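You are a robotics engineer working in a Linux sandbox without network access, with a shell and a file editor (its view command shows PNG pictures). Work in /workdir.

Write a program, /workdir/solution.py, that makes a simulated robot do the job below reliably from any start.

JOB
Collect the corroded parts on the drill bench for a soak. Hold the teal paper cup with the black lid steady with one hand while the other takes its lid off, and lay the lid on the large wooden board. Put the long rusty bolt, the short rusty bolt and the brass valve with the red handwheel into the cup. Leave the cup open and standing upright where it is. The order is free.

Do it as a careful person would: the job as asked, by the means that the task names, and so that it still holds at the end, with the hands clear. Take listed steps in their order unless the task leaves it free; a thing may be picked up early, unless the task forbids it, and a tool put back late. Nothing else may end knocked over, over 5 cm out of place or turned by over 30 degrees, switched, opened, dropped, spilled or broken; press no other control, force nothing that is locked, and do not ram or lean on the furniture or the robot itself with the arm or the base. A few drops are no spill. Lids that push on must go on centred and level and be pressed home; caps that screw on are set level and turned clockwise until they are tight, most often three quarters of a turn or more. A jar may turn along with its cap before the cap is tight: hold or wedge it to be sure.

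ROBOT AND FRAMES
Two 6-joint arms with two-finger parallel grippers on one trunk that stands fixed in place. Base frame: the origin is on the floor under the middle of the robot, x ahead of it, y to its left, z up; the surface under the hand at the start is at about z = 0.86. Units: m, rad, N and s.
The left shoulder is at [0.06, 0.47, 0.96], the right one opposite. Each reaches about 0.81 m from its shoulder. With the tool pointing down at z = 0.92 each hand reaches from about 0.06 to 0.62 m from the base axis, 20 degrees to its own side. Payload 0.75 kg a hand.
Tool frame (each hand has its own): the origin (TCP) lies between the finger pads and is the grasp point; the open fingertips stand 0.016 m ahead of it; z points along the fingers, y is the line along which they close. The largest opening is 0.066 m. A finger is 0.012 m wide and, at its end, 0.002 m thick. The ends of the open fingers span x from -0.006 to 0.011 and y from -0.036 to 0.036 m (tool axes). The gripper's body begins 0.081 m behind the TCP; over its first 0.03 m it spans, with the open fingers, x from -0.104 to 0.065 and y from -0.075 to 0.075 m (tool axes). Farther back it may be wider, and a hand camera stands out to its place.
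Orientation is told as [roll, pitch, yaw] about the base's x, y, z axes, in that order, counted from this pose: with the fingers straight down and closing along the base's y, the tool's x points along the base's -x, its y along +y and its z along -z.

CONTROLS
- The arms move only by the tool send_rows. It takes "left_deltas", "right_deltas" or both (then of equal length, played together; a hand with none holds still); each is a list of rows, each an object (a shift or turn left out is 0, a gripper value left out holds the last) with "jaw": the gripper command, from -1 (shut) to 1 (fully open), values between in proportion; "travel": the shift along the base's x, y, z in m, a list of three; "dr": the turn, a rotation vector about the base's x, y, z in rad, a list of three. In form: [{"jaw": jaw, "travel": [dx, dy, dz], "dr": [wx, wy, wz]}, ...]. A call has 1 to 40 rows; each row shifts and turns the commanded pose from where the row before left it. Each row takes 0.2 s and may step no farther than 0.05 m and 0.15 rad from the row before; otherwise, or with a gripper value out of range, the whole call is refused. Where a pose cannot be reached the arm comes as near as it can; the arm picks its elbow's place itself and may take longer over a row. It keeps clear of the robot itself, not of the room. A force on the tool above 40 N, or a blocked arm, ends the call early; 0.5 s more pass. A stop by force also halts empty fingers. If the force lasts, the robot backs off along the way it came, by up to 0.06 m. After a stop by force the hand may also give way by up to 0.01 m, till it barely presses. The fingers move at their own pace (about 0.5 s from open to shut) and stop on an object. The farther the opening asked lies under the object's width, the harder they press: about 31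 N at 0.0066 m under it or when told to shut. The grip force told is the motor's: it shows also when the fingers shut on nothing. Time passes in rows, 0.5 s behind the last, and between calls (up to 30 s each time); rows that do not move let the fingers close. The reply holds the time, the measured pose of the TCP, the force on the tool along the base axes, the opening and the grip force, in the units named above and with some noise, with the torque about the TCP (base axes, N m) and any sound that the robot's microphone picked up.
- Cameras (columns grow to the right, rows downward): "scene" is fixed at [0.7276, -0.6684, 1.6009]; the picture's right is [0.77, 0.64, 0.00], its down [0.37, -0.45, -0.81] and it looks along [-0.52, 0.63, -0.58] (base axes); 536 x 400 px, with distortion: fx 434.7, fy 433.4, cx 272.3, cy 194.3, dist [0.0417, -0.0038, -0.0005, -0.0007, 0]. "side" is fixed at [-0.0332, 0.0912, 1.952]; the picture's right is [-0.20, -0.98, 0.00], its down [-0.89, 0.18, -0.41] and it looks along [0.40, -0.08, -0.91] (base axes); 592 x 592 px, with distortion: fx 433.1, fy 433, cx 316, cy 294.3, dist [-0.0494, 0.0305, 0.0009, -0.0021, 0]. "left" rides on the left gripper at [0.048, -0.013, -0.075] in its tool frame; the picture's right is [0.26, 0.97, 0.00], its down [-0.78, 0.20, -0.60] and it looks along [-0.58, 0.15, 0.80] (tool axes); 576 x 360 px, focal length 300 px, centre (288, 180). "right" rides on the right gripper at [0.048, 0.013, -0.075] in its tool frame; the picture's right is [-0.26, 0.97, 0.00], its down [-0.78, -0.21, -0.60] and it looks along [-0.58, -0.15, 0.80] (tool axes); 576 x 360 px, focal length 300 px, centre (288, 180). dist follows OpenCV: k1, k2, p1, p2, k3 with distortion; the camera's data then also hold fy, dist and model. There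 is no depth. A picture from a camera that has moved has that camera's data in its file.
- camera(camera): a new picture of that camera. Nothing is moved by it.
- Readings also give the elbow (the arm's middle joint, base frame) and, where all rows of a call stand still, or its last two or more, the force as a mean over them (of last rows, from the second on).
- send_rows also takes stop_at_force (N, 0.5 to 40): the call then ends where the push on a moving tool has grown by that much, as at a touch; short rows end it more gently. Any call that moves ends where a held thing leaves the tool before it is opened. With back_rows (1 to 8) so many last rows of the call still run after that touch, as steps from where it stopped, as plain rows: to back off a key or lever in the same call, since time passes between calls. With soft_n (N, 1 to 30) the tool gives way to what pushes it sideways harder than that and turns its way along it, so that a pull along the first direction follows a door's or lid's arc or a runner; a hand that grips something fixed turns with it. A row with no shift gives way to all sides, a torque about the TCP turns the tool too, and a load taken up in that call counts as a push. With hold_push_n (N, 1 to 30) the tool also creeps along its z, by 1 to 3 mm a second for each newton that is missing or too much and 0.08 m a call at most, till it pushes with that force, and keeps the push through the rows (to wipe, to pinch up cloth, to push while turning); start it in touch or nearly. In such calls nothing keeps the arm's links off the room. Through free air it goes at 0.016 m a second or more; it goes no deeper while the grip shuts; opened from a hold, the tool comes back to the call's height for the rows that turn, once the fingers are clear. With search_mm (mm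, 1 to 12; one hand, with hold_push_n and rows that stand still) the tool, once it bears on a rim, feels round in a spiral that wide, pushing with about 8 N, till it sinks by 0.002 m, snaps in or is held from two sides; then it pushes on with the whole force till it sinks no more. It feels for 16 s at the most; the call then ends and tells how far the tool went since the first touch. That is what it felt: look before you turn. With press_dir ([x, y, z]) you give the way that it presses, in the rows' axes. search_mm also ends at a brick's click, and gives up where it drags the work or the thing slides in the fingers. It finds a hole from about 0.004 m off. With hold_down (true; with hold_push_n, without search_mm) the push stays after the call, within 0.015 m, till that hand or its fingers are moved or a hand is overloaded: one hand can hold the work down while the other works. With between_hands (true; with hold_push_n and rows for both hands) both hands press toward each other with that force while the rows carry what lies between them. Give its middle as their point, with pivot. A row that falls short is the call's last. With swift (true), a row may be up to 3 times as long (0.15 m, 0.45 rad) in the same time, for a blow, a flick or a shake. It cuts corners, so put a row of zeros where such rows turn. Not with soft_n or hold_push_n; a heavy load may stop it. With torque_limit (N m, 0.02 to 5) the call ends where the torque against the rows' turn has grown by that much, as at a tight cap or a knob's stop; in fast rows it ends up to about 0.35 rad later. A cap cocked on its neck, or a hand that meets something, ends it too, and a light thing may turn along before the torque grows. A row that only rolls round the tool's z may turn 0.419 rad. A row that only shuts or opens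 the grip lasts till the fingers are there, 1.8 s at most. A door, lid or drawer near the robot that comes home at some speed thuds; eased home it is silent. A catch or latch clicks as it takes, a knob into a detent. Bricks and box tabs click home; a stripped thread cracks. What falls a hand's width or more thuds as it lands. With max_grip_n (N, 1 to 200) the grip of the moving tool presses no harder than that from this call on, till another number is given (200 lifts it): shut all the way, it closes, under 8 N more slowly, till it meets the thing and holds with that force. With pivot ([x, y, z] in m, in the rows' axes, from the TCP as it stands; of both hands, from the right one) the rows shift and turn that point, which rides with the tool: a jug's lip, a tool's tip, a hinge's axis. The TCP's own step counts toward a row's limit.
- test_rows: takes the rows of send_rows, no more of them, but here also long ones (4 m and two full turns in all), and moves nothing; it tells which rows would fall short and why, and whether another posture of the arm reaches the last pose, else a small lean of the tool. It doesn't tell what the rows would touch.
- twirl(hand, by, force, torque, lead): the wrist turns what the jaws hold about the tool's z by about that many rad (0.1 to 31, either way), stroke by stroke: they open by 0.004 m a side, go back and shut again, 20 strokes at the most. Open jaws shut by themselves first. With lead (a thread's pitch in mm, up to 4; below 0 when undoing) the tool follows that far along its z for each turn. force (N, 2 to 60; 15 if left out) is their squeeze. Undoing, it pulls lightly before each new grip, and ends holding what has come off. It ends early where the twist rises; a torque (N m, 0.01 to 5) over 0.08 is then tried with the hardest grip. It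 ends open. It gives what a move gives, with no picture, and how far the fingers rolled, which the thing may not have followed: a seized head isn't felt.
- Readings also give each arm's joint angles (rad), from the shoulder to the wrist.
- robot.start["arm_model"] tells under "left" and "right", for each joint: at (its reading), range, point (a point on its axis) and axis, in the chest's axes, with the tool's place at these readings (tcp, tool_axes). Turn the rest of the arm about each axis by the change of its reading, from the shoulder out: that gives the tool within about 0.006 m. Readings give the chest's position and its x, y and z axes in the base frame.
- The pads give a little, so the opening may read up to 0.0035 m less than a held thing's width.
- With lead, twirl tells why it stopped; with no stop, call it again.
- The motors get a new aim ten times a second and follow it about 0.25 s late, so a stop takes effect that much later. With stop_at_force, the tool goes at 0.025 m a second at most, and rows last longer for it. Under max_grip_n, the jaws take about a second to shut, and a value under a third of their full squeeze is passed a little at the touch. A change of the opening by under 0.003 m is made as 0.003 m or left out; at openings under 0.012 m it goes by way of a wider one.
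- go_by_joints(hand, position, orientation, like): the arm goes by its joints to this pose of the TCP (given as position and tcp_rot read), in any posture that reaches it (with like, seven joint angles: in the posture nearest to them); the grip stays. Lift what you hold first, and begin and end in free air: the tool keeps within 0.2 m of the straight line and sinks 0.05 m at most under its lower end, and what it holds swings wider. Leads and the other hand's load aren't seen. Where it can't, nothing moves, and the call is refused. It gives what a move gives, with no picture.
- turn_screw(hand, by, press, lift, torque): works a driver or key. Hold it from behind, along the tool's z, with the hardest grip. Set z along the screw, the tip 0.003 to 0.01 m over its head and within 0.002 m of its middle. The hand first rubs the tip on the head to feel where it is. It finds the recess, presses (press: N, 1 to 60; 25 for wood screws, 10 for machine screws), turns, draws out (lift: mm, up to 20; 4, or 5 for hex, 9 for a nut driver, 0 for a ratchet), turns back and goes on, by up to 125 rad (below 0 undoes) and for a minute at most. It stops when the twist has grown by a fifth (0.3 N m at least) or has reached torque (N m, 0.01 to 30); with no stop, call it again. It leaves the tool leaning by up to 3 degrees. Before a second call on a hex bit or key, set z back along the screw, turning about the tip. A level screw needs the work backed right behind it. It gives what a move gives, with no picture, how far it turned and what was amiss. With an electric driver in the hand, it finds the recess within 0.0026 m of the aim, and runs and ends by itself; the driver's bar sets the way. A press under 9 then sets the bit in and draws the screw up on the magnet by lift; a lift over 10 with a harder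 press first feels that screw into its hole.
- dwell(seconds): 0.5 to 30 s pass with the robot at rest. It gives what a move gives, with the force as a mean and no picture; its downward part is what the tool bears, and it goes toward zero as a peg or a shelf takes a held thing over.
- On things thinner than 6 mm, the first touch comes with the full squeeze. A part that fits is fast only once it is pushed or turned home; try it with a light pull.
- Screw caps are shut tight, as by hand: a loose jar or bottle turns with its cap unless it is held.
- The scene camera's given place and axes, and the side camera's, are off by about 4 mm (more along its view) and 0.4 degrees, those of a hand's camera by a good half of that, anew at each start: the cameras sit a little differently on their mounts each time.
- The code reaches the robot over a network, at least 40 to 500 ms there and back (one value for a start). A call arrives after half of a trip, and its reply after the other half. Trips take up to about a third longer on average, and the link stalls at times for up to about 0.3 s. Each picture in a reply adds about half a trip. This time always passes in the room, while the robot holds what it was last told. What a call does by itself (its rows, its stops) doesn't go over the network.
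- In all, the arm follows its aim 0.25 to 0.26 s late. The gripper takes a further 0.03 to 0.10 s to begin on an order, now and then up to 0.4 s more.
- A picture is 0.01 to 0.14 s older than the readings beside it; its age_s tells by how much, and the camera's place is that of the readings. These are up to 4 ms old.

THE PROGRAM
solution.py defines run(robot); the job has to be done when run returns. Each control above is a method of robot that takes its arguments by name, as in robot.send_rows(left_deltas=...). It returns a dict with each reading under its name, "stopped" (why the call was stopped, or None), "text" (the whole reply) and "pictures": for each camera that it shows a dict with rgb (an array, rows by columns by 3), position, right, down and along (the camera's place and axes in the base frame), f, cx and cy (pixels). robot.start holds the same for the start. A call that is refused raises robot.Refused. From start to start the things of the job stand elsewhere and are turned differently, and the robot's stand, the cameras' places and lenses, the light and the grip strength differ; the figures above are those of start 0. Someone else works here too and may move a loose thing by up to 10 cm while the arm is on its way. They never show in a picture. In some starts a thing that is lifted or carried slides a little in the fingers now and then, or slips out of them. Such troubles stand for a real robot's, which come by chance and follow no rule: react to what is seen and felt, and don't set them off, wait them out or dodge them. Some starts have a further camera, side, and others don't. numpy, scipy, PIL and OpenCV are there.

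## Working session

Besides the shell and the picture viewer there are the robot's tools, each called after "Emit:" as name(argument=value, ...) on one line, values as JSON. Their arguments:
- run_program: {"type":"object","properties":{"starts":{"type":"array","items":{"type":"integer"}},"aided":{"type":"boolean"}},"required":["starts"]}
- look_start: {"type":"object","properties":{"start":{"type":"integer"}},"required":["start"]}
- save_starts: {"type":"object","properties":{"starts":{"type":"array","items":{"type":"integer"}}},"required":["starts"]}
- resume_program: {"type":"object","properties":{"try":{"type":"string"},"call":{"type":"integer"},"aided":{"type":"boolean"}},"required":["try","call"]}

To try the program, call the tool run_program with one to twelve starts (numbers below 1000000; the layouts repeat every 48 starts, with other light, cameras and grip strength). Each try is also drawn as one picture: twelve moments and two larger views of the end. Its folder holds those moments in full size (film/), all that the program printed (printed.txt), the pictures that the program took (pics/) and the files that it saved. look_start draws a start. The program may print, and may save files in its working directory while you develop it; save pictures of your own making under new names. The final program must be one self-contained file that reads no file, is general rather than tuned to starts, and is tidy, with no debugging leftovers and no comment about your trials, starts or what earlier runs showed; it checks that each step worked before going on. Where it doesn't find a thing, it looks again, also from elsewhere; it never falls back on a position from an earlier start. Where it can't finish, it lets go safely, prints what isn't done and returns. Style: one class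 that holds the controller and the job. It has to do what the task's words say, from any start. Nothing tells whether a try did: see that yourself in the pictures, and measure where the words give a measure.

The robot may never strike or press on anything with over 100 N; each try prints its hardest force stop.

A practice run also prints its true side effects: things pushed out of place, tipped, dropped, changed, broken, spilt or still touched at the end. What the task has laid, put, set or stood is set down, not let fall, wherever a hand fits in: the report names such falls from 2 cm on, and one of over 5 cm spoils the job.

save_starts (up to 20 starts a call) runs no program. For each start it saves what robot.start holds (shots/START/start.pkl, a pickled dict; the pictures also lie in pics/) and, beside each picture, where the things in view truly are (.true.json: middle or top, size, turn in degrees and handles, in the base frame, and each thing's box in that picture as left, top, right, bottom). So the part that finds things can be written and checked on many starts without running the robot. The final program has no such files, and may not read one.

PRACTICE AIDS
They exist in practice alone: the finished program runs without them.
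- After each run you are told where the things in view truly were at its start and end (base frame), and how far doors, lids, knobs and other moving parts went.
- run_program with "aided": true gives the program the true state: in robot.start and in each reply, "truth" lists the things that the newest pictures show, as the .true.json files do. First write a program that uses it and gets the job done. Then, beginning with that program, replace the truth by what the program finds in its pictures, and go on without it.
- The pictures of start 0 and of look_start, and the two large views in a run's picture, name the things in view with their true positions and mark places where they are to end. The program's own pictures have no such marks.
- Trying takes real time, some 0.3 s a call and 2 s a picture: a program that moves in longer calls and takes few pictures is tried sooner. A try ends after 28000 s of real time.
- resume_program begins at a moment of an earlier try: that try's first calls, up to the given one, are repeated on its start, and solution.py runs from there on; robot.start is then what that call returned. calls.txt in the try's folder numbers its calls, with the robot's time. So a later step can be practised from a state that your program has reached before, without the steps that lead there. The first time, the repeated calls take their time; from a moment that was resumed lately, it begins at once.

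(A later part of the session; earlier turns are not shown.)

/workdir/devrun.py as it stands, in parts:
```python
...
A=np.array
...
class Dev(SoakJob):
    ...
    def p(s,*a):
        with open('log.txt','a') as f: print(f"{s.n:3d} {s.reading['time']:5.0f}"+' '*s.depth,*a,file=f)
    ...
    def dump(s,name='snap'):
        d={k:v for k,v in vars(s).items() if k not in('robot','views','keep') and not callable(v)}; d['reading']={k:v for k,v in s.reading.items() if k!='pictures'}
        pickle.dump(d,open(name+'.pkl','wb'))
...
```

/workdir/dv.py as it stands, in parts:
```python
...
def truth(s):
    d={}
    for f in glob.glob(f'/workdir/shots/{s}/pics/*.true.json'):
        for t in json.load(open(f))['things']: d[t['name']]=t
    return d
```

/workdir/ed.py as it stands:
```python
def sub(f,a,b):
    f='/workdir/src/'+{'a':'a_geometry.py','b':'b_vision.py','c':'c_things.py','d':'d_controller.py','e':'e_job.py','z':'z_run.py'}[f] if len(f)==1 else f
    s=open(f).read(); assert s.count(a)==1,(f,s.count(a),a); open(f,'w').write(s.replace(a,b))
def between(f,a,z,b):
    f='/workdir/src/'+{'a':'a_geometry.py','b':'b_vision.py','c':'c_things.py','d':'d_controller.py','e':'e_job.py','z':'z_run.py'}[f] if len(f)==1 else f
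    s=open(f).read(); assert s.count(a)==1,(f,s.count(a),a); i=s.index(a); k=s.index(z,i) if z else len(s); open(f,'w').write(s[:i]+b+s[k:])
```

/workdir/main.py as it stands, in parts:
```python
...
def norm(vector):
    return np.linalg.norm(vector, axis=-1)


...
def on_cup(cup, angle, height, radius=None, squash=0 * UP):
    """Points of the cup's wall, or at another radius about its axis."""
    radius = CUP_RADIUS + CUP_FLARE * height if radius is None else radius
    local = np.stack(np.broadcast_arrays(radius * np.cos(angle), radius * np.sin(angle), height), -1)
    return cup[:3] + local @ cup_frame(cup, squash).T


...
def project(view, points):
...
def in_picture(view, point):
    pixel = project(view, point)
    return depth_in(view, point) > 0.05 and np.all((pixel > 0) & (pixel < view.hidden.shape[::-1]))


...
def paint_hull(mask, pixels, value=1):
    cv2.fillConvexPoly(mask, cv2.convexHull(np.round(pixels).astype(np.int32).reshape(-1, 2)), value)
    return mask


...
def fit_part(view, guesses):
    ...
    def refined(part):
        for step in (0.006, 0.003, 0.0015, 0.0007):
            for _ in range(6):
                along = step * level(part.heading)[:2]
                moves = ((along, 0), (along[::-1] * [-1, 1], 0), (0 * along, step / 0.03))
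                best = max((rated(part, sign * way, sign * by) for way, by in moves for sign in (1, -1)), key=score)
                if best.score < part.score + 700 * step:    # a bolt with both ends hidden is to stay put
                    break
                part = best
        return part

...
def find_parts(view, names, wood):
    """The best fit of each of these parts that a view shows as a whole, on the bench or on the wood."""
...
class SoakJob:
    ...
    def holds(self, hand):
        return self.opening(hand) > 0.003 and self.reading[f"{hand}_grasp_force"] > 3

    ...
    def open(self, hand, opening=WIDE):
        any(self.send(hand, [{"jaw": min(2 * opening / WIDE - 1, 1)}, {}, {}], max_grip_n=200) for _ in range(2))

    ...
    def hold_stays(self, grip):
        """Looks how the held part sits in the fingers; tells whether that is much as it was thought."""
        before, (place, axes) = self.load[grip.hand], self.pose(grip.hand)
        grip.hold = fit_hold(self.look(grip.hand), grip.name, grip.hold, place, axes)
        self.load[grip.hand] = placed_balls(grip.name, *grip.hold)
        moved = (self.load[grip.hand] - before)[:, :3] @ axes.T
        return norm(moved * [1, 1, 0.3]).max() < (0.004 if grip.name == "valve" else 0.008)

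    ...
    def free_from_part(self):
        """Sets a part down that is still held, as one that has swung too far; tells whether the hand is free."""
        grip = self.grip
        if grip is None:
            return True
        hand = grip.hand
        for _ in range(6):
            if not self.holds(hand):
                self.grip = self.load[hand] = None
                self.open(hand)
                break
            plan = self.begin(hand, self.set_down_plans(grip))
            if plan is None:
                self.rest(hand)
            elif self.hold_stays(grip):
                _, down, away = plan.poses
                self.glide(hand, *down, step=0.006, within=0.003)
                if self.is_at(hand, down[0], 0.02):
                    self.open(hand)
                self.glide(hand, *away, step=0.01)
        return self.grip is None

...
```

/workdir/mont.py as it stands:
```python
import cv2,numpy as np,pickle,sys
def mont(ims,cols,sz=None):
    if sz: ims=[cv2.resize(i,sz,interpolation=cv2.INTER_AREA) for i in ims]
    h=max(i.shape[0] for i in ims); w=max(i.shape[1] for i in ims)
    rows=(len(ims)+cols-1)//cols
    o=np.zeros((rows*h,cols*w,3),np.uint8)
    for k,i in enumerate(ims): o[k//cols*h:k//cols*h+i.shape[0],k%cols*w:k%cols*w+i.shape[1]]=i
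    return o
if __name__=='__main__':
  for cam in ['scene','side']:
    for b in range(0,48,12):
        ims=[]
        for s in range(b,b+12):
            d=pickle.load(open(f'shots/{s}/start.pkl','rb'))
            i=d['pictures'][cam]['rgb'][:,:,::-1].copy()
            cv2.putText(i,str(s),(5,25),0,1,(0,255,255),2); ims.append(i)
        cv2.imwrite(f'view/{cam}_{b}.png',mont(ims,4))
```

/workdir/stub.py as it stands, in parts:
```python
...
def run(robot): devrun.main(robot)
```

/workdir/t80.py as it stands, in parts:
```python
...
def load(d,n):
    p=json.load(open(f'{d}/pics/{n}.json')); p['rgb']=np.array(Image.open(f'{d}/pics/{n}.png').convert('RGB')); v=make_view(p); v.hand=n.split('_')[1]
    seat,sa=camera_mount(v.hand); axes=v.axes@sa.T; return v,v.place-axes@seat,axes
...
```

```bash
cd /workdir && cat src/a_geometry.py && cat src/z_run.py
```

```text
"""Takes the lid off the paper cup, lays it on the board and puts the corroded parts into the cup.

The left hand holds the cup and the right hand does the rest. Both arms are first calibrated by
looking at the cup; from then on every pose is a true pose in the base frame (m, rad, N).
"""
import re
from contextlib import suppress
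from functools import reduce
from itertools import chain, islice, product
from operator import attrgetter
from types import SimpleNamespace

import cv2
import numpy as np
from scipy.ndimage import map_coordinates
from scipy.optimize import least_squares
from scipy.spatial import cKDTree
from scipy.spatial.transform import Rotation

# ---------------------------------------------------------------------------------- the robot

UP = np.array([0.0, 0.0, 1.0])
SIDE = {"left": 1, "right": -1}
OTHER = {"left": "right", "right": "left"}
SHOULDER = {hand: np.array([0.06, 0.47 * side, 0.96]) for hand, side in SIDE.items()}
UPPER_ARM, FOREARM, HAND = np.array([0.05955, 0.0, 0.3]), 0.3, 0.1998
# The joints stay inside their ranges and the elbow bent: a stretched arm misreads the force on its tool.
JOINT_LOW = np.array([-2.95, -1.71, 0.58, -2.95, -1.73, -2.95])
JOINT_HIGH = np.array([2.95, 1.12, 2.9, 2.95, 2.1, 2.95])
BENT = 0.95                             # with a straighter elbow the arm moves slowly
JOINT_SWEEP = np.array([0.6, 0.6, 0.45, 0.15, 0.2, 0.12])    # m that the hand moves for a rad
REST = np.array([0.0, -0.7, 1.7, 0.0, 1.9, 0.0])
TOOL_DOWN = np.diag([-1.0, 1.0, -1.0])
WIDE, TIP = 0.066, 0.016                # the full opening; the fingertips' lead on the TCP

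# The right hand's camera in the tool frame (columns: right, down, along); the left is its mirror.
CAMERA_PLACE = np.array([0.0476, 0.0127, -0.0747])
CAMERA_AXES = np.array([[-0.256, -0.7758, -0.5767], [0.9667, -0.2054, -0.1528], [0.0, -0.5966, 0.8025]])
# Four edges of the open fingers in that camera: both ends (column, row, tool y) and the outer side.
FINGER_EDGES = (((175.3, 143.0, -0.0385), (116.9, 174.3, -0.044), 1),
                ((196.9, 175.2, -0.0345), (179.8, 259.6, -0.0355), -1),
                ((405.5, 88.4, 0.0385), (490.5, 94.6, 0.044), -1),
                ((395.1, 135.8, 0.0345), (442.2, 224.3, 0.0355), 1))
# Sections of a finger (z, x from, x to, thickness) and the outline of the gripper's body.
FINGER = ((TIP, -0.006, 0.006, 0.003), (-0.002, -0.009, 0.01, 0.007),
          (-0.02, -0.0125, 0.0145, 0.012), (-0.05, -0.02, 0.023, 0.022))
GRIPPER = np.array([(x, y, z) for z, xs, ys in (
    (-0.081, (-0.025, 0.03), (-0.072, -0.036, 0.0, 0.036, 0.072)),
    (-0.125, (-0.025, 0.03), (-0.072, 0.072)),
    (-0.078, (0.063,), (-0.02, 0.0, 0.02)),
    (-0.105, (-0.104, -0.06), (-0.022, 0.0, 0.022)),
    (-0.14, (-0.12, -0.06, 0.05), (-0.025, 0.025))) for x in xs for y in ys])

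# The estimate: for each arm its joint offsets and its camera's shift and turn; then the cup.
ARM_STATE = {"left": slice(0, 12), "right": slice(12, 24)}
CUP_STATE = slice(24, 29)
ARM_DOUBT = [0.02, 0.008, 0.005, 0.06, 0.04, 0.06, 0.0015, 0.0015, 0.003, 0.004, 0.004, 0.004]

# --------------------------------------------------------------------------------- the things

TABLE = 0.86
BENCH_COLOUR = (212, 184, 151)
CELL = 0.004                            # the step of the bench's map
MAP = np.stack(np.broadcast_arrays(np.arange(0.2, 0.88, CELL)[:, None], np.arange(-0.7, 1.0, CELL), TABLE), -1)
# A cup's pose is the middle of the teal wall's foot and the lean of its axis: x, y, z, ax, ay.
CUP_FOOT, CUP_RADIUS, CUP_FLARE, CUP_WALL = TABLE + 0.0025, 0.0305, 0.0838, 0.155
CUP_GRIP, CUP_SQUASH = 14, 0.11         # the force that the cup is held with, and how it flattens it
CUP_GRIP_HEIGHT = TABLE + 0.028
CUP_LEAD = 0.015                        # how far the held cup's axis lies ahead of the TCP
CUP_RIM, LID_RADIUS, LID_TOP, LID_HEIGHT = 0.1595, 0.046, 0.041, 0.017
LID_DIP, LID_LEAD = 0.21, 0.045         # the fingers' dip under the lid; its middle's lead on the TCP
LID_JUT = 0.024                         # how far the loose lid is drawn over the rim
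# The printed dots: five rows of twelve, every second row staggered, with a wider gap at the seam.
DOT_ROWS, DOT_RADIUS, DOT_FLARE = np.array([0.0168, 0.0371, 0.1059, 0.1262, 0.1465]), 0.03145, 0.0864
DOT_ANGLES = 0.5066 * (np.arange(12) + np.arange(5)[:, None] % 2 / 2)
# The parts, in the order in which they go in. Each lies along its x, a bolt's head foremost.
#   grip: how far from its middle it is gripped       lead: how far ahead of the TCP, at least
#   held: the openings at which it is held            wide: the opening to take and to release it with
#   spot: its place in the cup, x toward the wheel    rolls: the turns about its length at which it can rest
#   balls: its shape as (x, y, z, radius)             drums: its shape as (axis, from, to, radius, whether reddish)
PARTS = {"valve": SimpleNamespace(
    grip=0.0205, lead=0.0075, wide=0.052, held=(0.022, 0.04), rolls=[0, 1.44, np.pi], spot=np.zeros(3),
    balls=np.array([(-0.022, 0, 0, 0.0155), (-0.008, 0, 0, 0.013), (0.008, 0, 0, 0.013), (0.022, 0, 0, 0.0155),
                    (0, 0, 0.017, 0.011)]
                   + [(0.0175 * np.cos(a), 0.0175 * np.sin(a), 0.038, 0.003) for a in np.arange(16) * np.pi / 8]),
    drums=[(0, -0.035, -0.022, 0.016, False), (0, 0.022, 0.035, 0.016, False), (0, -0.03, 0.03, 0.012, False),
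           (2, 0.0, 0.022, 0.011, False), (2, 0.035, 0.041, 0.02, True)])}
PARTS.update({name: SimpleNamespace(
    grip=0.005, lead=0.003, wide=0.034, held=(0.006, 0.024), rolls=[0], spot=np.array([0.005, 0.02 * side, 0]),
    balls=np.array([(x, 0, 0, 0.006) for x in np.linspace(0.005 - half, half - 0.011, count)]
                   + [(half - 0.007, 0, 0.001, 0.0095)]),
    drums=[(0, -half, half, 0.006, True), (0, half - 0.008, half, 0.0103, True)])
    for name, half, count, side in (("long bolt", 0.054, 16, 1), ("short bolt", 0.039, 11, -1))})
BOARD_TOP, BOARD_SIZE = TABLE + 0.03, np.array([0.26, 0.15])
# The drill press as boxes about its spindle: base, table, vise, vise screw, chuck, head, feed lever.
DRILL = np.array([[-0.12, -0.095, TABLE, 0.2, 0.095, 0.897], [-0.085, -0.085, 1.025, 0.085, 0.085, 1.05],
                  [-0.08, -0.04, 1.0, 0.2, 0.04, 1.09], [-0.148, -0.032, 1.038, -0.08, 0.032, 1.102],
                  [-0.03, -0.03, 1.09, 0.2, 0.03, 1.3], [-0.08, -0.08, 1.27, 0.3, 0.08, 1.6],
                  [-0.092, -0.12, 1.19, 0.15, -0.08, 1.44]])
DRILL_PLACES = np.array(list(product(np.arange(0.52, 0.67, 0.01), np.arange(0.2, 0.9, 0.01), [0])))
DRILL_BACK = 0.3                        # how far its spindle stands behind the bench's front edge
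CLUTTER = np.array([[0.2, -1, TABLE, 1, 1, TABLE + 0.06]])   # the layer in which loose things may lie
SEARCH_SPOTS = np.array(list(product((0.08, 0.22, 0.36), (-0.1, -0.3, 0.1, -0.48, 0.28))))    # from that edge
# The wall, the robot's mast and the bases of its arms.
ROOM = np.array([[0.86, -2, 0, 2, 2, 3], [-1, -0.12, 0, 0.0, 0.12, 3],
                 [-0.04, 0.37, 0, 0.14, 0.57, 1.0], [-0.04, -0.57, 0, 0.14, -0.37, 1.0]])


# ------------------------------------------------------------------------------------ geometry

def norm(vector):
    return np.linalg.norm(vector, axis=-1)


def unit(vector):
    return vector / (norm(vector)[..., None] + 1e-12)


def turn(rotation_vector):
    return cv2.Rodrigues(np.array(rotation_vector, float))[0]


def turn_between(first, second):
    return Rotation.from_matrix(second @ first.T).as_rotvec()


def about_z(angle):
    c, s = np.cos(angle), np.sin(angle)
    return np.array([[c, -s, 0], [s, c, 0], [0, 0, 1]])


def about_y(angle):
    c, s = np.cos(angle), np.sin(angle)
    return np.array([[c, 0, s], [0, 1, 0], [-s, 0, c]])


def level(heading):
    """The level unit vector(s) of a heading."""
    return np.stack([np.cos(heading), np.sin(heading), np.zeros_like(heading)], -1)


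def heading_of(vector):
    return np.arctan2(vector[1], vector[0])


def tool_axes(heading, dip, roll=0.0):
    """Fingers along the heading, dipping; at roll 0 they close level and the camera is below."""
    return about_z(heading) @ about_y(dip + np.pi / 2) @ about_z(roll)


def slope(function, at, step=1e-5):
    """The Jacobian of a function, by differences."""
    value = function(at)
    return np.stack([(function(at + step * e) - value) / step for e in np.eye(len(at))], -1)


def forward(hand, q):
    """The TCP, the tool's axes and the elbow at the joint angles q."""
    base = about_z(q[0])
    elbow = SHOULDER[hand] + base @ about_y(q[1]) @ UPPER_ARM
    forearm = base @ about_y(q[1] + q[2])
    axes = forearm @ about_z(q[3]) @ about_y(q[4]) @ about_z(q[5])
    return elbow + FOREARM * forearm[:, 2] + HAND * axes[:, 2], axes, elbow


def inverse(hand, place, axes):
    """The joint angles of a pose, for each of the wrist's two postures that is within range."""
    wrist = place - HAND * axes[:, 2] - SHOULDER[hand]
    upper, crook = norm(UPPER_ARM), np.arctan2(UPPER_ARM[0], UPPER_ARM[2])
    cosine = (wrist @ wrist - upper ** 2 - FOREARM ** 2) / (2 * upper * FOREARM)
    if abs(cosine) > 1:
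        return []
    bend = np.arccos(cosine)
    lean = (np.arctan2(norm(wrist[:2]), wrist[2]) - crook
            - np.arctan2(FOREARM * np.sin(bend), upper + FOREARM * cosine))
    arm = [heading_of(wrist), lean, bend + crook]
    m = (about_z(arm[0]) @ about_y(arm[1] + arm[2])).T @ axes
    both = [np.array(arm + [np.arctan2(s * m[1, 2], s * m[0, 2]), s * np.arccos(np.clip(m[2, 2], -1, 1)),
                            np.arctan2(s * m[2, 1], -s * m[2, 0])]) for s in (1, -1)]
    return [q for q in both if np.all((q > JOINT_LOW) & (q < JOINT_HIGH))]


def straight(hand, q, place, axes, step=0.02, jump=0.4):
    """The joint path along a straight line from q to a pose, or None if the arm can't follow it."""
    start, start_axes, _ = forward(hand, q)
    twist = turn_between(start_axes, axes)
    count = int(max(norm(place - start) / step, norm(twist) / (5 * step))) + 1
    path = []
    for share in np.arange(1, count + 1) / count:
        near = [p for p in inverse(hand, start + share * (place - start), turn(share * twist) @ start_axes)
                if np.abs(p - q).max() < jump]
        if not near:
            return None
        q = near[0]
        path.append(q)
    return path


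def joint_signs(hand):
    return np.array([-SIDE[hand], 1, 1, -SIDE[hand], 1, -SIDE[hand]])


def joint_play(hand, q):
    """By how much each motor's aim must lead the joint to move it down, and to move it up."""
    place, axes, _ = forward(hand, q)
    reach = norm((place - HAND * axes[:, 2] - SHOULDER[hand])[:2])
    return (np.array([-0.002, -0.095 * reach, -0.011, -0.003, -0.002, -0.003]),
            np.array([0.002, -0.012 * reach, 0.002, 0.003, 0.002, 0.003]))


def finger_points(opening, side):
    return np.array([(x, side * (opening / 2 + y), z) for z, *xs, thick in FINGER for x in xs for y in (0, thick)])


def camera_mount(hand):
    mirror = np.diag([1, -SIDE[hand], 1])
    return mirror @ CAMERA_PLACE, mirror @ CAMERA_AXES @ np.diag([-SIDE[hand], 1, 1])


def camera_pose(hand, read_q, errors):
    """Where a hand's camera truly is, given the joint readings and that arm's estimated errors."""
    place, axes, _ = forward(hand, read_q + errors[:6])
    seat, seat_axes = camera_mount(hand)
    return place + axes @ (seat + seat_axes @ errors[6:9]), axes @ seat_axes @ turn(errors[9:])


def arm_balls(hand, q, opening, load=None):
    """The arm as balls (x, y, z, radius), with those of a load that are given in the tool frame."""
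    place, axes, elbow = forward(hand, q)
    tool = np.vstack([finger_points(opening, 1), finger_points(opening, -1), GRIPPER])
    tool = np.c_[tool, np.zeros(len(tool))]
    if load is not None:
        tool = np.vstack([tool, load])
    wrist = place - HAND * axes[:, 2]
    links = np.vstack([np.linspace(elbow, wrist, 7), np.linspace(SHOULDER[hand], elbow, 5)[2:-1],
                       wrist + np.outer([0.045, 0.09], axes[:, 2])])
    return np.vstack([np.c_[place + tool[:, :3] @ axes.T, tool[:, 3]], np.c_[links, np.full(len(links), 0.04)]])


def gap_to_boxes(balls, boxes):
    """The least gap between balls and upright boxes (low corner, high corner)."""
    if not len(boxes):
        return np.inf
    out = np.maximum(boxes[:, :3] - balls[:, None, :3], balls[:, None, :3] - boxes[:, 3:])
    return ((norm(np.maximum(out, 0)) + np.minimum(out.max(-1), 0)).min(1) - balls[:, 3]).min()


def gap_to_balls(balls, others):
    if not len(others):
        return np.inf
    return (norm(balls[:, None, :3] - others[:, :3]) - balls[:, None, 3] - others[:, 3]).min()


def least_circle(points, radii):
    """The middle and radius of the least level circle about these balls."""
    outline = points[:, None, :2] + radii[:, None, None] * level(np.arange(12) * np.pi / 6)[:, :2]
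    middle, radius = cv2.minEnclosingCircle(np.float32(1000 * outline.reshape(-1, 2)))
    return np.r_[middle, 0] / 1000, radius / 1000


def cup_axes(cup):
    axis = unit(np.array([cup[3], cup[4], 1.0]))
    first = unit(np.cross([0, 1, 0], axis))
    return np.c_[first, np.cross(axis, first), axis]


def cup_frame(cup, squash):
    """The cup's axes as a grip flattens them; the squash is its direction, as long as its share."""
    return (np.eye(3) - np.outer(squash, unit(squash))) @ cup_axes(cup)


def on_cup(cup, angle, height, radius=None, squash=0 * UP):
    """Points of the cup's wall, or at another radius about its axis."""
    radius = CUP_RADIUS + CUP_FLARE * height if radius is None else radius
    local = np.stack(np.broadcast_arrays(radius * np.cos(angle), radius * np.sin(angle), height), -1)
    return cup[:3] + local @ cup_frame(cup, squash).T


def gap_to_cup(balls, cup, height):
    local = (balls[:, :3] - cup[:3]) @ cup_axes(cup)
    aside = norm(local[:, :2]) - np.minimum(CUP_RADIUS + 0.1 * local[:, 2], LID_RADIUS)
    above = local[:, 2] - height
    inside = np.minimum(np.maximum(aside, above), 0)
    return (np.hypot(np.maximum(aside, 0), np.maximum(above, 0)) + inside - balls[:, 3]).min()


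def cup_balls(cup):
    heights = np.linspace(0.03, CUP_RIM - 0.01, 5)
    return np.c_[on_cup(cup, 0, heights, 0), CUP_RADIUS + 0.004 + CUP_FLARE * heights]


def lid_balls(middle, axes):
    """The lid as a ring of balls in the plane of the first two axes."""
    return np.c_[middle + 0.035 * level(np.arange(10) * np.pi / 5) @ axes.T, np.full(10, 0.013)]


def part_pose(part):
    """The origin and axes of a part that rests on its support, rolled about its length."""
    balls, axes = PARTS[part.name].balls, about_z(part.heading) @ turn([part.roll, 0, 0])
    return np.r_[part.place, part.support - (balls[:, :3] @ axes[2] - balls[:, 3]).min()], axes


def placed_balls(name, origin, axes):
    balls = PARTS[name].balls
    return np.c_[origin + balls[:, :3] @ axes.T, balls[:, 3]]


def part_balls(part):
    return placed_balls(part.name, *part_pose(part))


def in_tool(balls, place, axes):
    return np.c_[(balls[:, :3] - place) @ axes, balls[:, 3]]




def run(robot):
    SoakJob(robot).work()
```

```bash
cd /workdir && python - <<'E'
from ed import *
sub('e','''        for _ in range(6):
            if not self.holds(hand):
                self.grip = self.load[hand] = None''','''        for tries in range(6):
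            if not self.holds(hand):
                self.grip = self.load[hand] = None''')
sub('e','''            elif self.hold_stays(grip):
                _, down, away''','''            elif tries > 1 or self.hold_stays(grip):
                _, down, away''')
E
ls runs | tail -30; cat t80.py | head -40; cat off.py | head -40; du -sh runs; df -h /workdir | tail -1
```

```text
072_start160
072_start161
072_start162
072_start163
072_start164
072_start165
072_start166
072_start167
073_start1032
073_start1033
073_start1034
073_start1035
073_start1036
073_start1037
073_start1038
073_start1039
073_start1040
073_start1041
074_start1040
074_start226
074_start227
074_start228
074_start229
074_start230
074_start231
074_start232
074_start233
074_start234
074_start235
074_start236
import json,sys
from PIL import Image
exec(open('main.py').read())
np.set_printoptions(precision=3,suppress=True)
def load(d,n):
    p=json.load(open(f'{d}/pics/{n}.json')); p['rgb']=np.array(Image.open(f'{d}/pics/{n}.png').convert('RGB')); v=make_view(p); v.hand=n.split('_')[1]
    seat,sa=camera_mount(v.hand); axes=v.axes@sa.T; return v,v.place-axes@seat,axes
def overlay(v,name,hold,place,axes,col=(0,255,0),im=None):
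    im=v.rgb.astype(np.uint8).copy() if im is None else im
    ring=level(np.arange(12)*np.pi/6)
    for axis,*ends,radius,red in PARTS[name].drums:
        pts=np.roll(np.vstack([radius*ring+e*UP for e in ends]),axis+1,1)
        px=project(v,place+(hold[0]+pts@hold[1].T)@axes.T)
        cv2.polylines(im,[cv2.convexHull(np.round(px).astype(np.int32))],True,(255,0,255) if red else col,1)
    return im
if __name__=='__main__':
    d='runs/073_start1040'
    v,p,R=load(d,'189_right'); print('dip',np.degrees(np.arcsin(-R[2,2])),R[2,0],p)
    bench=np.median(bench_colours(v),0); print(bench)
    tilt=0.25
    # valve frame: x along its length, z to the wheel
    own=np.array([[np.cos(tilt),0,-np.sin(tilt)],[0,-1,0],[-np.sin(tilt),0,-np.cos(tilt)]]); print(np.linalg.det(own))
    hold=(np.array([0,0,.0075])-.0205*own[:,0],own); ims=[]
    for n in('207_right','215_right','221_right'):
        v,p,R=load(d,n); c=bench_colours(v); balance(v,bench*np.median(c[:,1])/bench[1])
        hold=fit_hold(v,'valve',hold,p,R); free=-hold[1][:,0]
        print(n,'tool dip',np.degrees(np.arcsin(-R[2,2])),'free end angle',np.degrees(np.arctan2(free[2],-free[0])),hold[0])
        im=overlay(v,'valve',hold,p,R); m=((v.red-v.blue>0.08)&~v.teal)
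        ims.append(np.vstack([im,np.dstack([m*255,m*255*(v.red+v.blue<=.05),m*255*(v.red+v.blue<=.05)]).astype(np.uint8)]))
    Image.fromarray(np.hstack(ims)).save('view/h1040.png')
from devrun import *
class FakeRobot:
    class Refused(Exception): pass
def offline(path):
    d=pickle.load(open('/workdir/runs/'+path+'.pkl','rb')); j=SoakJob.__new__(SoakJob); vars(j).update(d); j.views=[]; j.robot=FakeRobot
    return j
def put(j,h,q):
    q=q-j.errors(h)[:6]; j.reading[h+'_joint angles']=np.insert(q*joint_signs(h),2,0); j.reading[h+'_position']=forward(h,q)[0]
7.9G	runs
/dev/vda        252G   11G   71G  13% /
```

```bash
cd /workdir && for s in 226 228 233; do r=$(ls -d runs/074*start$s*); echo == $r; grep -nE "EASED|notice.* v:|<pick\(.*valve|SLID|hover valve|letgo|opened|<free_from|NOTE|INCUP|END" $r/log.txt | sed -E 's/  +/ /g' | cut -c1-190 | awk '/EASED/{f=1} f' | head -60; done
```

```text
== runs/074_start226
60:157 210 EASED r [351,-218,970] F [0. 2. 1.] op 0.0 19.4 cup[356,179,941]y109t0 valve[303,-160,895]y118t90
62:166 224 <free_from_part() True from 165 cup[356,179,941]y109t0 valve[303,-160,895]y118t90
63:167 224 notice scene w0.080 v:[-2,13]48d r1 f0.72m0.14b0.14c0.78
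67:175 234 notice right w0.080 v:[6,15]58d r1 f0.71m0.26b0.26c0.65 l:[7,2]-1d f0.95m0.05b0.05c0.97 s:[7,2]1d f0.76m0.17b0.17c0.73
70:179 241 notice right w0.080 v:[24,3]35d r1 f0.89m0.07b0.51c0.38
71:180 242 <pick(right,valve) None from 175 cup[356,179,941]y109t0 valve[303,-160,895]y118t90
72:181 243 <free_from_part() True from 180 cup[356,179,941]y109t0 valve[303,-160,895]y118t90
81:203 270 notice right w0.080 v:[6,4]-45d r3 f0.78m0.15b0.21c0.74 l:[7,2]-4d f0.41m0.00b0.06c0.20 s:[6,1]-0d f0.54m0.03b0.19c0.78
84:209 278 notice right w0.080 v:[8,14]-65d r3 f0.75m0.21b0.27c0.72
85:210 280 <pick(right,valve) None from 203 cup[356,179,941]y109t0 valve[303,-160,895]y118t90
86:211 281 <free_from_part() True from 210 cup[356,179,941]y109t0 valve[303,-160,895]y118t90
87:217 289 notice right w0.080 v:[6,8]-55d r3 f0.80m0.16b0.32c0.47 l:[9,4]-2d f0.88m0.11b0.06c0.82 s:[6,0]-0d f0.34m0.02b0.13c0.20
88:219 291 notice right w0.080 v:[3,-1]-49d r3 f0.80m0.14b0.40c0.58 s:[6,0]1d f0.56m0.00b0.19c0.67
89:220 293 <pick(right,valve) None from 211 cup[356,179,941]y109t0 valve[303,-160,895]y118t90
90:221 294 <free_from_part() True from 220 cup[356,179,941]y109t0 valve[303,-160,895]y118t90
91:225 299 notice right w0.080 v:[3,-2]-37d r3 f0.82m0.08b0.29c0.57 l:[8,3]-2d f0.89m0.09b0.05c0.84 s:[5,0]1d f0.50m0.02b0.20c0.67
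92:227 301 notice right w0.080 v:[5,1]-38d r3 f0.85m0.08b0.45c0.57 l:[22,9]1d f0.60m0.04b0.11c0.20 s:[6,0]1d f0.56m0.01b0.20c0.65
94:233 312 NOTE send_rows stopped in row 10 (right hand): the held thing lef []
95:233 312 <pick(right,valve) None from 221 cup[356,179,941]y109t0 valve[365,-144,881]y-180t60
96:234 314 <free_from_part() True from 233 cup[356,179,941]y109t0 valve[365,-144,881]y-180t60
100:242 325 <free_from_part() True from 241 cup[356,179,941]y109t0 long bolt[387,-60,868]y29t3
109:269 360 letgo r [365,195,1048] F [ 7. 17. -6.] op 0.0109 28.2 cup[358,178,941]y109t1 long bolt[364,200,1046]y46t87
110:270 362 NOTE send_rows ['heard: thud']
111:270 362 opened r [365,194,1049] F [ 9. 19. -5.] op 0.0339 0.0 cup[359,186,941]y111t0 long bolt[353,178,919]y-118t114
113:272 365 <free_from_part() True from 271 cup[359,186,941]y111t0 long bolt[353,178,919]y-118t114
118:278 376 INCUP 278 0 l[-6,-8,919]y-118t114
129:306 412 letgo r [365,155,1037] F [2. 4. 5.] op 0.0108 28.2 cup[359,186,941]y111t0 short bolt[360,163,1026]y91t86
130:307 413 NOTE send_rows ['heard: thud']
131:307 413 opened r [365,155,1038] F [3. 3. 5.] op 0.0337 0.0 cup[359,186,941]y111t0 short bolt[367,194,903]y108t55
133:309 417 <free_from_part() True from 308 cup[359,186,941]y111t0 short bolt[367,194,903]y108t55
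139:318 428 INCUP 314 0 l[-7,-7,919]y-120t113 s[8,8,903]y108t55
141:319 428 notice scene w0.080 v:[-1,13]0d r1 f0.87m0.04b0.24c0.58
143:324 433 notice right w0.080 v:[6,12]3d r1 f0.92m0.03b0.22c0.73
146:329 440 notice right w0.080 v:[6,12]6d r1 f0.93m0.02b0.29c0.58
147:331 442 notice right w0.080 v:[1,13]5d r1 f0.82m0.05b0.52c0.44
150:337 452 <pick(right,valve) {end=3.14 roll=0.00 tilt=0.25 lean=0.00} from 324 cup[359,186,941]y111t0 valve[371,-158,965]y-171t62
152:346 467 SLID valve 20 dip 21.0 q [ 53. -64. 32.] F 13.0
153:351 473 hover valve 1 dip 20.0 q [ 50. -27. 30.] F 14.0
155:356 480 letgo r [369,166,1039] F [ 3. 3. -8.] op 0.0314 28.6 cup[356,183,942]y112t3 valve[355,171,1004]y171t92
156:357 481 opened r [368,165,1050] F [ 1. 2. -7.] op 0.0524 0.1 cup[362,186,941]y111t0 valve[364,184,909]y-30t85
158:359 485 <free_from_part() True from 358 cup[362,186,941]y111t0 valve[364,184,909]y-30t85
163:365 498 INCUP 365 151 v[-3,1,909]y-30t85 l[10,17,920]y-89t99 s[4,-16,905]y2t90
170:372 506 END [] cpu44 cup[362,186,941]y111t0 lid[536,-54,898]y52t0 valve[364,184,909]y-30t85 long bolt[345,176,920]y-89t99 short bolt[366,202,905]y2t90
== runs/074_start228
77:184 260 EASED r [406,-299,972] F [ 4. 2. -9.] op 0.0274 26.6 cup[418,137,941]y171t0 valve[408,-300,930]y-127t105
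79:194 271 SLID valve 95 dip 64.0 q [56. 52. 19.] F 13.0
81:195 273 NOTE go_by_joints stopped (right hand): the force on the tool passed [] [419,140,1119] [ 55. 34. 57. 52. 19. 125.] [-4.5, -4.6, -8.3]
82:201 280 hover valve 2 dip 63.0 q [132. 109. -40.] F 15.0
83:202 284 letgo r [405,-283,931] F [ 1. -1. 7.] op 0.0274 26.7 cup[418,137,941]y171t0 valve[430,-293,903]y-2t69
84:203 285 opened r [404,-283,929] F [1. 5. 3.] op 0.0659 0.1 cup[418,137,941]y171t0 valve[487,-262,881]y-154t60
85:205 289 <free_from_part() True from 194 cup[418,137,941]y171t0 valve[487,-262,881]y-154t60
86:206 289 notice scene w0.084 v:[-2,-18]6d r3 f0.75m0.15b0.25c0.64
88:211 295 notice right w0.078 v:[2,13]1d r1 f0.90m0.05b0.27c0.76 s:[5,-1]-2d f0.50m0.10b0.01c0.20
91:217 304 notice right w0.076 v:[4,13]2d r1 f0.91m0.07b0.19c0.74
92:221 308 notice right w0.076 v:[-3,10]-0d r1 f0.79m0.10b0.22c0.72
97:227 319 <pick(right,valve) {end=3.14 roll=0.00 tilt=0.25 lean=0.00} from 211 cup[417,137,941]y171t0 valve[480,-263,937]y-155t90
99:235 328 SLID valve 47 dip 69.0 q [60. 59. 20.] F 11.0
101:242 337 SLID valve 23 dip 85.0 q [129. -80. 39.] F 5.0
102:246 344 SLID valve 22 dip 70.0 q [127. -75. 39.] F 10.0
103:250 350 SLID valve 21 dip 85.0 q [129. -79. 39.] F 4.0
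104:254 356 SLID valve 21 dip 70.0 q [127. -76. 39.] F 8.0
105:258 362 SLID valve 21 dip 87.0 q [129. -79. 39.] F 5.0
106:262 368 SLID valve 22 dip 70.0 q [127. -75. 39.] F 10.0
107:262 368 <free_from_part() False from 235 cup[417,137,941]y171t0 valve[436,-239,951]y180t90
109:266 374 SLID valve 22 dip 85.0 q [129. -79. 39.] F 5.0
110:270 380 SLID valve 21 dip 70.0 q [127. -76. 39.] F 9.0
111:274 386 SLID valve 22 dip 87.0 q [129. -78. 39.] F 4.0
112:278 393 SLID valve 22 dip 70.0 q [127. -76. 39.] F 7.0
113:282 399 SLID valve 22 dip 87.0 q [129. -79. 39.] F 4.0
114:286 405 SLID valve 22 dip 69.0 q [127. -76. 39.] F 10.0
115:286 405 <free_from_part() False from 262 cup[417,137,941]y171t0 valve[436,-238,953]y-179t89
116:290 411 SLID valve 22 dip 88.0 q [129. -79. 39.] F 4.0
117:293 414 SLID valve 8 dip 77.0 q [127. -75. 39.] F 12.0
118:297 420 SLID valve 29 dip 70.0 q [128. -77. 39.] F 4.0
119:301 426 SLID valve 25 dip 84.0 q [129. -79. 39.] F 7.0
120:305 433 SLID valve 24 dip 70.0 q [128. -76. 39.] F 3.0
121:309 439 SLID valve 22 dip 87.0 q [129. -79. 39.] F 4.0
122:309 439 <free_from_part() False from 286 cup[417,137,941]y171t0 valve[444,-269,953]y179t89
123:313 445 SLID valve 22 dip 70.0 q [127. -76. 39.] F 10.0
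125:317 451 SLID valve 22 dip 88.0 q [129. -79. 39.] F 3.0
126:320 454 SLID valve 8 dip 77.0 q [127. -74. 39.] F 12.0
128:324 460 SLID valve 29 dip 70.0 q [128. -77. 39.] F 4.0
130:328 467 SLID valve 20 dip 88.0 q [129. -78. 39.] F 3.0
131:331 469 SLID valve 8 dip 78.0 q [127. -74. 39.] F 12.0
132:331 469 <free_from_part() False from 309 cup[417,137,941]y171t0 valve[450,-269,967]y179t89
134:335 476 SLID valve 28 dip 70.0 q [129. -78. 39.] F 13.0
135:339 482 SLID valve 20 dip 88.0 q [129. -79. 39.] F 4.0
137:342 484 SLID valve 8 dip 80.0 q [127. -74. 39.] F 11.0
139:346 491 SLID valve 27 dip 70.0 q [129. -77. 39.] F 3.0
141:350 497 SLID valve 23 dip 87.0 q [129. -78. 39.] F 3.0
142:353 500 SLID valve 8 dip 77.0 q [126. -74. 39.] F 12.0
143:353 500 <free_from_part() False from 331 cup[417,137,941]y171t0 valve[452,-269,969]y179t89
145:357 506 SLID valve 29 dip 70.0 q [129. -78. 39.] F 4.0
147:361 512 SLID valve 23 dip 84.0 q [129. -79. 38.] F 7.0
149:365 519 SLID valve 23 dip 70.0 q [128. -77. 39.] F 4.0
151:369 525 SLID valve 22 dip 87.0 q [129. -79. 39.] F 4.0
153:373 531 SLID valve 21 dip 72.0 q [128. -76. 39.] F 9.0
155:377 537 SLID valve 20 dip 88.0 q [129. -78. 39.] F 4.0
156:377 537 <free_from_part() False from 353 cup[417,137,941]y171t0 valve[444,-269,954]y179t89
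157:380 540 SLID valve 8 dip 78.0 q [126. -74. 39.] F 12.0
158:384 546 SLID valve 28 dip 70.0 q [129. -78. 39.] F 7.0
159:388 552 SLID valve 21 dip 87.0 q [129. -78. 39.] F 3.0
160:392 559 SLID valve 19 dip 72.0 q [128. -76. 39.] F 10.0
161:396 565 SLID valve 21 dip 87.0 q [129. -78. 39.] F 4.0
== runs/074_start233
60:161 221 EASED r [399,-360,972] F [ 3. 0. -8.] op 0.0274 27.6 cup[382,169,941]y80t0 valve[410,-362,920]y83t115
61:170 234 SLID valve 108 dip 54.0 q [53. 49. 20.] F 17.0
63:176 242 SLID valve 99 dip -45.0 q [107. -0. 63.] F 15.0
65:180 248 SLID valve 59 dip -3.0 q [124. 11. 54.] F 11.0
67:184 257 SLID valve 57 dip -53.0 q [ 137. -112. -43.] F 12.0
68:188 263 SLID valve 60 dip -8.0 q [ 122. -169. -55.] F 13.0
69:191 266 hover valve 4 dip -5.0 q [ 140. -127. -43.] F 13.0
71:193 271 letgo r [365,-381,896] F [-0. -4. 6.] op 0.0274 27.2 cup[382,169,941]y80t0 valve[396,-338,895]y-131t135
72:194 272 opened r [363,-380,894] F [ 1. -2. 6.] op 0.0661 0.0 cup[382,169,941]y80t0 valve[422,-355,877]y178t84
73:196 276 <free_from_part() True from 170 cup[382,169,941]y80t0 valve[422,-355,877]y178t84
74:197 276 notice scene w0.083 v:[-8,-31]2d r1 f0.87m0.06b0.30c0.67 l:[-8,-19]1d f0.83m0.17b0.05c0.98
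76:201 281 notice right w0.080 v:[-3,-14]4d r1 f0.87m0.05b0.23c0.73 s:[-4,-5]-2d f0.97m0.03b0.21c0.74
79:207 290 notice right w0.082 v:[-9,-14]1d r1 f0.93m0.03b0.44c0.69
80:210 294 notice right w0.082 v:[-10,-16]-4d r1 f0.83m0.01b0.25c0.51
83:216 305 <pick(right,valve) {end=0.00 roll=0.00 tilt=0.25 lean=0.00} from 201 cup[382,169,941]y80t0 valve[407,-332,960]y174t89
84:226 316 SLID valve 16 dip 23.0 q [56. 66. 32.] F 7.0
85:233 325 hover valve 1 dip 21.0 q [51. 26. 30.] F 15.0
86:237 332 letgo r [364,163,1040] F [ 2. 3. -11.] op 0.0274 28.1 cup[382,169,941]y80t0 valve[381,166,1010]y59t91
87:238 333 opened r [362,164,1051] F [ 0. 2. -6.] op 0.0524 0.0 cup[382,169,941]y80t0 valve[378,169,926]y177t85
89:240 337 <free_from_part() True from 239 cup[382,169,941]y80t0 valve[378,169,925]y178t85
94:244 342 INCUP 244 -23 v[-4,-2,925]y180t85
107:272 387 letgo r [391,176,1040] F [ 0. 1. -7.] op 0.011 27.7 cup[382,169,941]y80t0 long bolt[396,187,1029]y78t92
108:273 388 NOTE send_rows ['heard: thud']
109:273 388 opened r [390,176,1043] F [ 4. 4. -8.] op 0.0338 0.0 cup[382,169,941]y80t0 long bolt[388,182,920]y-110t90
111:275 392 <free_from_part() True from 274 cup[382,169,941]y80t0 long bolt[388,182,920]y-100t90
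116:279 397 INCUP 279 -23 v[-3,0,920]y176t85 l[1,14,920]y-96t90
124:309 446 letgo r [377,139,1040] F [-0. 2. -7.] op 0.0108 28.2 cup[382,169,941]y80t0 short bolt[381,150,1035]y93t86
125:310 448 NOTE send_rows ['heard: thud']
126:310 448 opened r [378,139,1044] F [ 5. 9. -5.] op 0.0338 0.0 cup[382,169,941]y80t0 short bolt[387,152,905]y160t90
128:312 451 <free_from_part() True from 311 cup[382,169,941]y80t0 short bolt[387,152,905]y148t90
141:340 492 INCUP 335 -23 v[-3,-1,912]y169t85 l[1,14,920]y-96t90 s[11,-14,905]y108t90
147:341 492 END [] cpu41 cup[382,169,941]y79t0 lid[555,-257,898]y8t0 valve[379,169,912]y169t85 long bolt[388,182,920]y-96t90 short bolt[387,152,905]y108t90
```

```bash
cd /workdir && grep -hE "letgo.*valve" runs/07[0-2]*/log.txt runs/06*/log.txt 2>/dev/null | grep -oE "op 0.0[0-9]{2}" | sort | uniq -c; grep -hE "closed r.*valve" runs/06*/log.txt runs/07[0-2]*/log.txt | grep -oE "op 0.0[0-9]{2}" | sort | uniq -c; ls runs/*/views.pkl | wc -l; grep -lE "valve" t[0-9]*.py | xargs grep -l find_parts; cat vl.py | head -30
```

```text
      1 op 0.027
     18 op 0.029
     12 op 0.030
     21 op 0.031
      1 op 0.042
      1 op 0.043
      2 op 0.044
      1 op 0.045
      2 op 0.047
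134
t15.py
from devrun import *
from mont import mont
def load(run):
    run=sorted(glob.glob(f'runs/{run}*'))[-1]
    V=[SimpleNamespace(**v) for v in pickle.load(open(f'{run}/views.pkl','rb'))]
    C=pickle.load(open(f'{run}/colours.pkl','rb'))
    for v in V:
        v.rgb=v.rgb.astype(np.float32); colours=bench_colours(v); bench=np.median(C.get(v.camera,[BENCH_COLOUR]),0)
        balance(v,bench*(np.median(colours[:,1])/bench[1] if len(colours)>100 else 1))
    return V
def at(V,n): return min(V,key=lambda v:abs(v.n-n))
def bgr(v): return v.rgb[...,::-1].astype(np.uint8).copy()
def save(ims,c=3,s=1): cv2.imwrite('view/c.png',mont([cv2.resize(i,None,fx=s,fy=s,interpolation=cv2.INTER_AREA) for i in ims],c))
```

```bash
cd /workdir && nproc && cat > t86.py <<'E'
from vl import *
import sys, multiprocessing as mp
cv2.setNumThreads(1)
def work(run):
    out=[]
    try: V=load(run[5:])
    except Exception as e: return out
    for v in V:
        t=v.truth.get('valve')
        if not hasattr(v,'noticed') or not t or t['centre'][2]>0.9+0.03 : continue
        cup,h,old=v.noticed
        if norm(A(t['centre'][:2])-cup[:2])<0.04: continue
        if not in_picture(v,A(t['centre'])): continue
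        w=SimpleNamespace(**{**vars(v),'hidden':v.hidden.copy(),'edge':0.27,'cup':cup})
        paint_hull(w.hidden,project(w,on_cup(cup,np.arange(12)[:,None]*np.pi/6,np.array([0,h]),np.array([CUP_RADIUS,LID_RADIUS])+.008)))
        res=[]
        for rolls in ([0,1.44,np.pi],[0,1.05,1.44,np.pi]):
            PARTS['valve'].rolls=rolls
            f=find_parts(w,['valve'],np.full(MAP.shape[:2],-1.)).get('valve')
            res.append(None if f is None else (round(f.roll,2),round(1000*norm(f.place-t['centre'][:2])),round((np.degrees(f.heading)-t['yaw']+90)%180-90)))
        out.append((run,v.n,v.camera,t['tilt'],*res))
    return out
if __name__=='__main__':
    runs=[r[:-10] for r in sorted(glob.glob('runs/*/views.pkl'))][-int(sys.argv[1]):]
    with mp.Pool(4) as p: R=sum(p.map(work,runs,1),[])
    pickle.dump(R,open('rolls.pkl','wb'))
    print(len(R),sum(r[4]!=r[5] for r in R))
    for r in R:
        if r[4]!=r[5]: print(r)
E
time timeout 550 python t86.py 70 | cut -c1-120 | tail -70
```

```text
2
('runs/058_start117', 42, 'scene', 0, (0, 4, 5), None)
('runs/058_start119', 133, 'right', 0, (0, 2, -1), (0, 1, -4))
('runs/058_start119', 135, 'right', 0, (0, 1, -1), (0, 1, -3))
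('runs/058_start121', 46, 'scene', 0, (0, 11, -1), (0, 12, 0))
('runs/058_start121', 106, 'side', 0, (0, 7, 1), (0, 6, 0))
('runs/061_start129', 41, 'scene', 0, (0, 9, 2), (0, 9, 1))
('runs/061_start129', 54, 'right', 0, (0, 6, -1), None)
('runs/061_start129', 117, 'right', 0, (0, 6, -2), None)
('runs/061_start130', 47, 'scene', 0, (0, 5, -1), (0, 5, 0))
('runs/061_start130', 105, 'scene', 0, (0, 6, -3), (0, 6, -1))
('runs/061_start130', 138, 'right', 0, (0, 7, -3), None)
('runs/061_start130', 145, 'right', 0, (0, 6, -2), None)
('runs/061_start130', 147, 'right', 0, (0, 7, -1), None)
('runs/061_start134', 131, 'right', 0, None, (0, 9, -1))
('runs/061_start137', 0, 'side', 0, (0, 2, 0), None)
('runs/061_start139', 0, 'scene', 0, (0, 7, -6), (0, 8, -3))
('runs/061_start141', 133, 'right', 0, None, (0, 4, -2))
('runs/064_start126', 50, 'right', 0, (0, 3, 2), (0, 3, 4))
('runs/064_start141', 144, 'right', 0, None, (0, 4, -2))
('runs/066_start144', 0, 'side', 0, (0, 8, 0), (0, 9, 0))
('runs/066_start144', 135, 'right', 0, (0, 5, 0), (0, 4, 2))
('runs/066_start144', 137, 'right', 0, (0, 4, -1), (0, 3, -1))
('runs/066_start147', 138, 'right', 0, (0, 3, -3), (0, 4, -4))
('runs/066_start148', 162, 'right', 0, (0, 6, -2), (0, 5, -1))
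('runs/066_start149', 143, 'right', 0, (0, 8, 1), (0, 8, 2))
('runs/066_start151', 0, 'scene', 0, (0, 9, 2), (0, 9, 1))
('runs/066_start154', 45, 'scene', 0, (0, 3, 2), (0, 4, 2))
('runs/066_start154', 122, 'scene', 0, (0, 4, -1), (0, 4, 1))
('runs/066_start155', 172, 'scene', 0, (0, 13, 0), (0, 13, -2))
('runs/066_start155', 271, 'side', 0, (0, 3, 0), (0, 3, 2))
('runs/066_start155', 281, 'right', 0, (0, 3, 2), (0, 4, 0))
('runs/066_start155', 289, 'scene', 84, None, (1.44, 20, 1))
('runs/066_start155', 299, 'right', 84, (1.44, 18, 1), (1.44, 18, -1))
('runs/069_start151', 253, 'right', 0, (0, 4, 2), (0, 3, -1))
('runs/071_start148', 48, 'scene', 0, None, (0, 3, -2))
('runs/071_start148', 162, 'right', 0, (0, 5, -3), (0, 5, -2))
('runs/071_start150', 177, 'right', 0, None, (0, 3, 0))
('runs/071_start152', 51, 'side', 0, (0, 6, 1), (0, 6, 0))
('runs/072_start156', 0, 'side', 0, (0, 7, 0), (0, 7, 1))
('runs/072_start158', 44, 'scene', 0, (0, 31, -1), (0, 32, -1))
('runs/072_start162', 0, 'scene', 0, (0, 10, -1), (0, 11, 0))
('runs/072_start162', 45, 'scene', 0, (0, 12, -1), (0, 11, 0))
('runs/072_start165', 134, 'right', 0, None, (0, 4, -1))
('runs/074_start1040', 188, 'right', 0, None, (0, 5, 2))
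('runs/074_start226', 319, 'scene', 60, (1.44, 13, 0), (1.05, 12, -3))
('runs/074_start226', 324, 'right', 60, (1.44, 14, 3), (1.05, 14, 0))
('runs/074_start226', 329, 'right', 60, (1.44, 14, 9), (1.05, 14, 0))
('runs/074_start227', 171, 'right', 60, (1.44, 7, 1), (1.05, 6, 1))
('runs/074_start227', 175, 'right', 60, None, (1.05, 6, 0))
('runs/074_start227', 177, 'right', 60, (1.44, 8, 0), (1.05, 8, -1))
('runs/074_start230', 102, 'scene', 0, None, (0, 8, -2))
('runs/074_start230', 135, 'right', 0, None, (0, 7, 0))
('runs/074_start232', 170, 'side', 84, (1.44, 14, 1), (1.44, 14, 0))
('runs/074_start232', 174, 'right', 84, (1.44, 11, 1), (1.44, 10, 1))
('runs/074_start233', 197, 'scene', 84, (1.44, 32, 2), None)
('runs/074_start233', 198, 'side', 84, (1.44, 10, 2), (1.44, 11, 2))
('runs/074_start233', 201, 'right', 84, (1.44, 14, 3), None)
('runs/074_start234', 169, 'side', 60, (1.44, 6, -8), (1.05, 7, -4))
('runs/074_start234', 172, 'right', 60, (1.44, 19, -4), (1.05, 19, -2))
('runs/074_start234', 177, 'right', 60, (1.44, 19, 8), (1.05, 19, 1))
('runs/074_start234', 179, 'right', 60, (1.44, 17, 2), (1.05, 20, 1))
('runs/074_start235', 169, 'side', 60, (1.44, 16, 1), (1.05, 15, 2))
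('runs/074_start235', 173, 'right', 60, (1.44, 20, 1), (1.05, 19, 1))
('runs/074_start235', 178, 'right', 60, (1.44, 23, -11), (1.05, 19, -4))
('runs/074_start235', 180, 'right', 60, (1.44, 23, -14), (1.05, 21, -7))
('runs/074_start236', 189, 'scene', 60, (1.44, 9, 2), (1.05, 8, 2))
('runs/074_start236', 190, 'side', 60, (1.44, 19, 2), (1.05, 18, 2))
('runs/074_start236', 195, 'right', 60, (1.44, 16, -1), (1.05, 16, 2))
('runs/074_start236', 200, 'right', 60, None, (1.05, 18, -4))
('runs/074_start236', 203, 'right', 60, (1.44, 21, -5), None)
real	4m37.885s
user	8m59.325s
sys	0m6.469s
```

```bash
cd /workdir && python - <<'E'
import pickle,collections
R=pickle.load(open('rolls.pkl','rb'))
for cam in('right','left','scene','side'):
    for tilt in (0,1):
        S=[r for r in R if r[2]==cam and (r[3]>10)==tilt]
        print(cam,tilt,len(S),[ (sum(r[k] is None for r in S), sum(r[k] is not None and (abs(r[k][2])>8 or (r[k][0]>0)!=tilt) for r in S)) for k in(4,5)])
E
```

```text
right 0 304 [(100, 0), (98, 0)]
right 1 43 [(20, 3), (21, 0)]
left 0 0 [(0, 0), (0, 0)]
left 1 1 [(1, 0), (1, 0)]
scene 0 158 [(95, 2), (94, 2)]
scene 1 11 [(5, 1), (5, 1)]
side 0 159 [(87, 0), (88, 0)]
side 1 11 [(6, 0), (5, 0)]
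```

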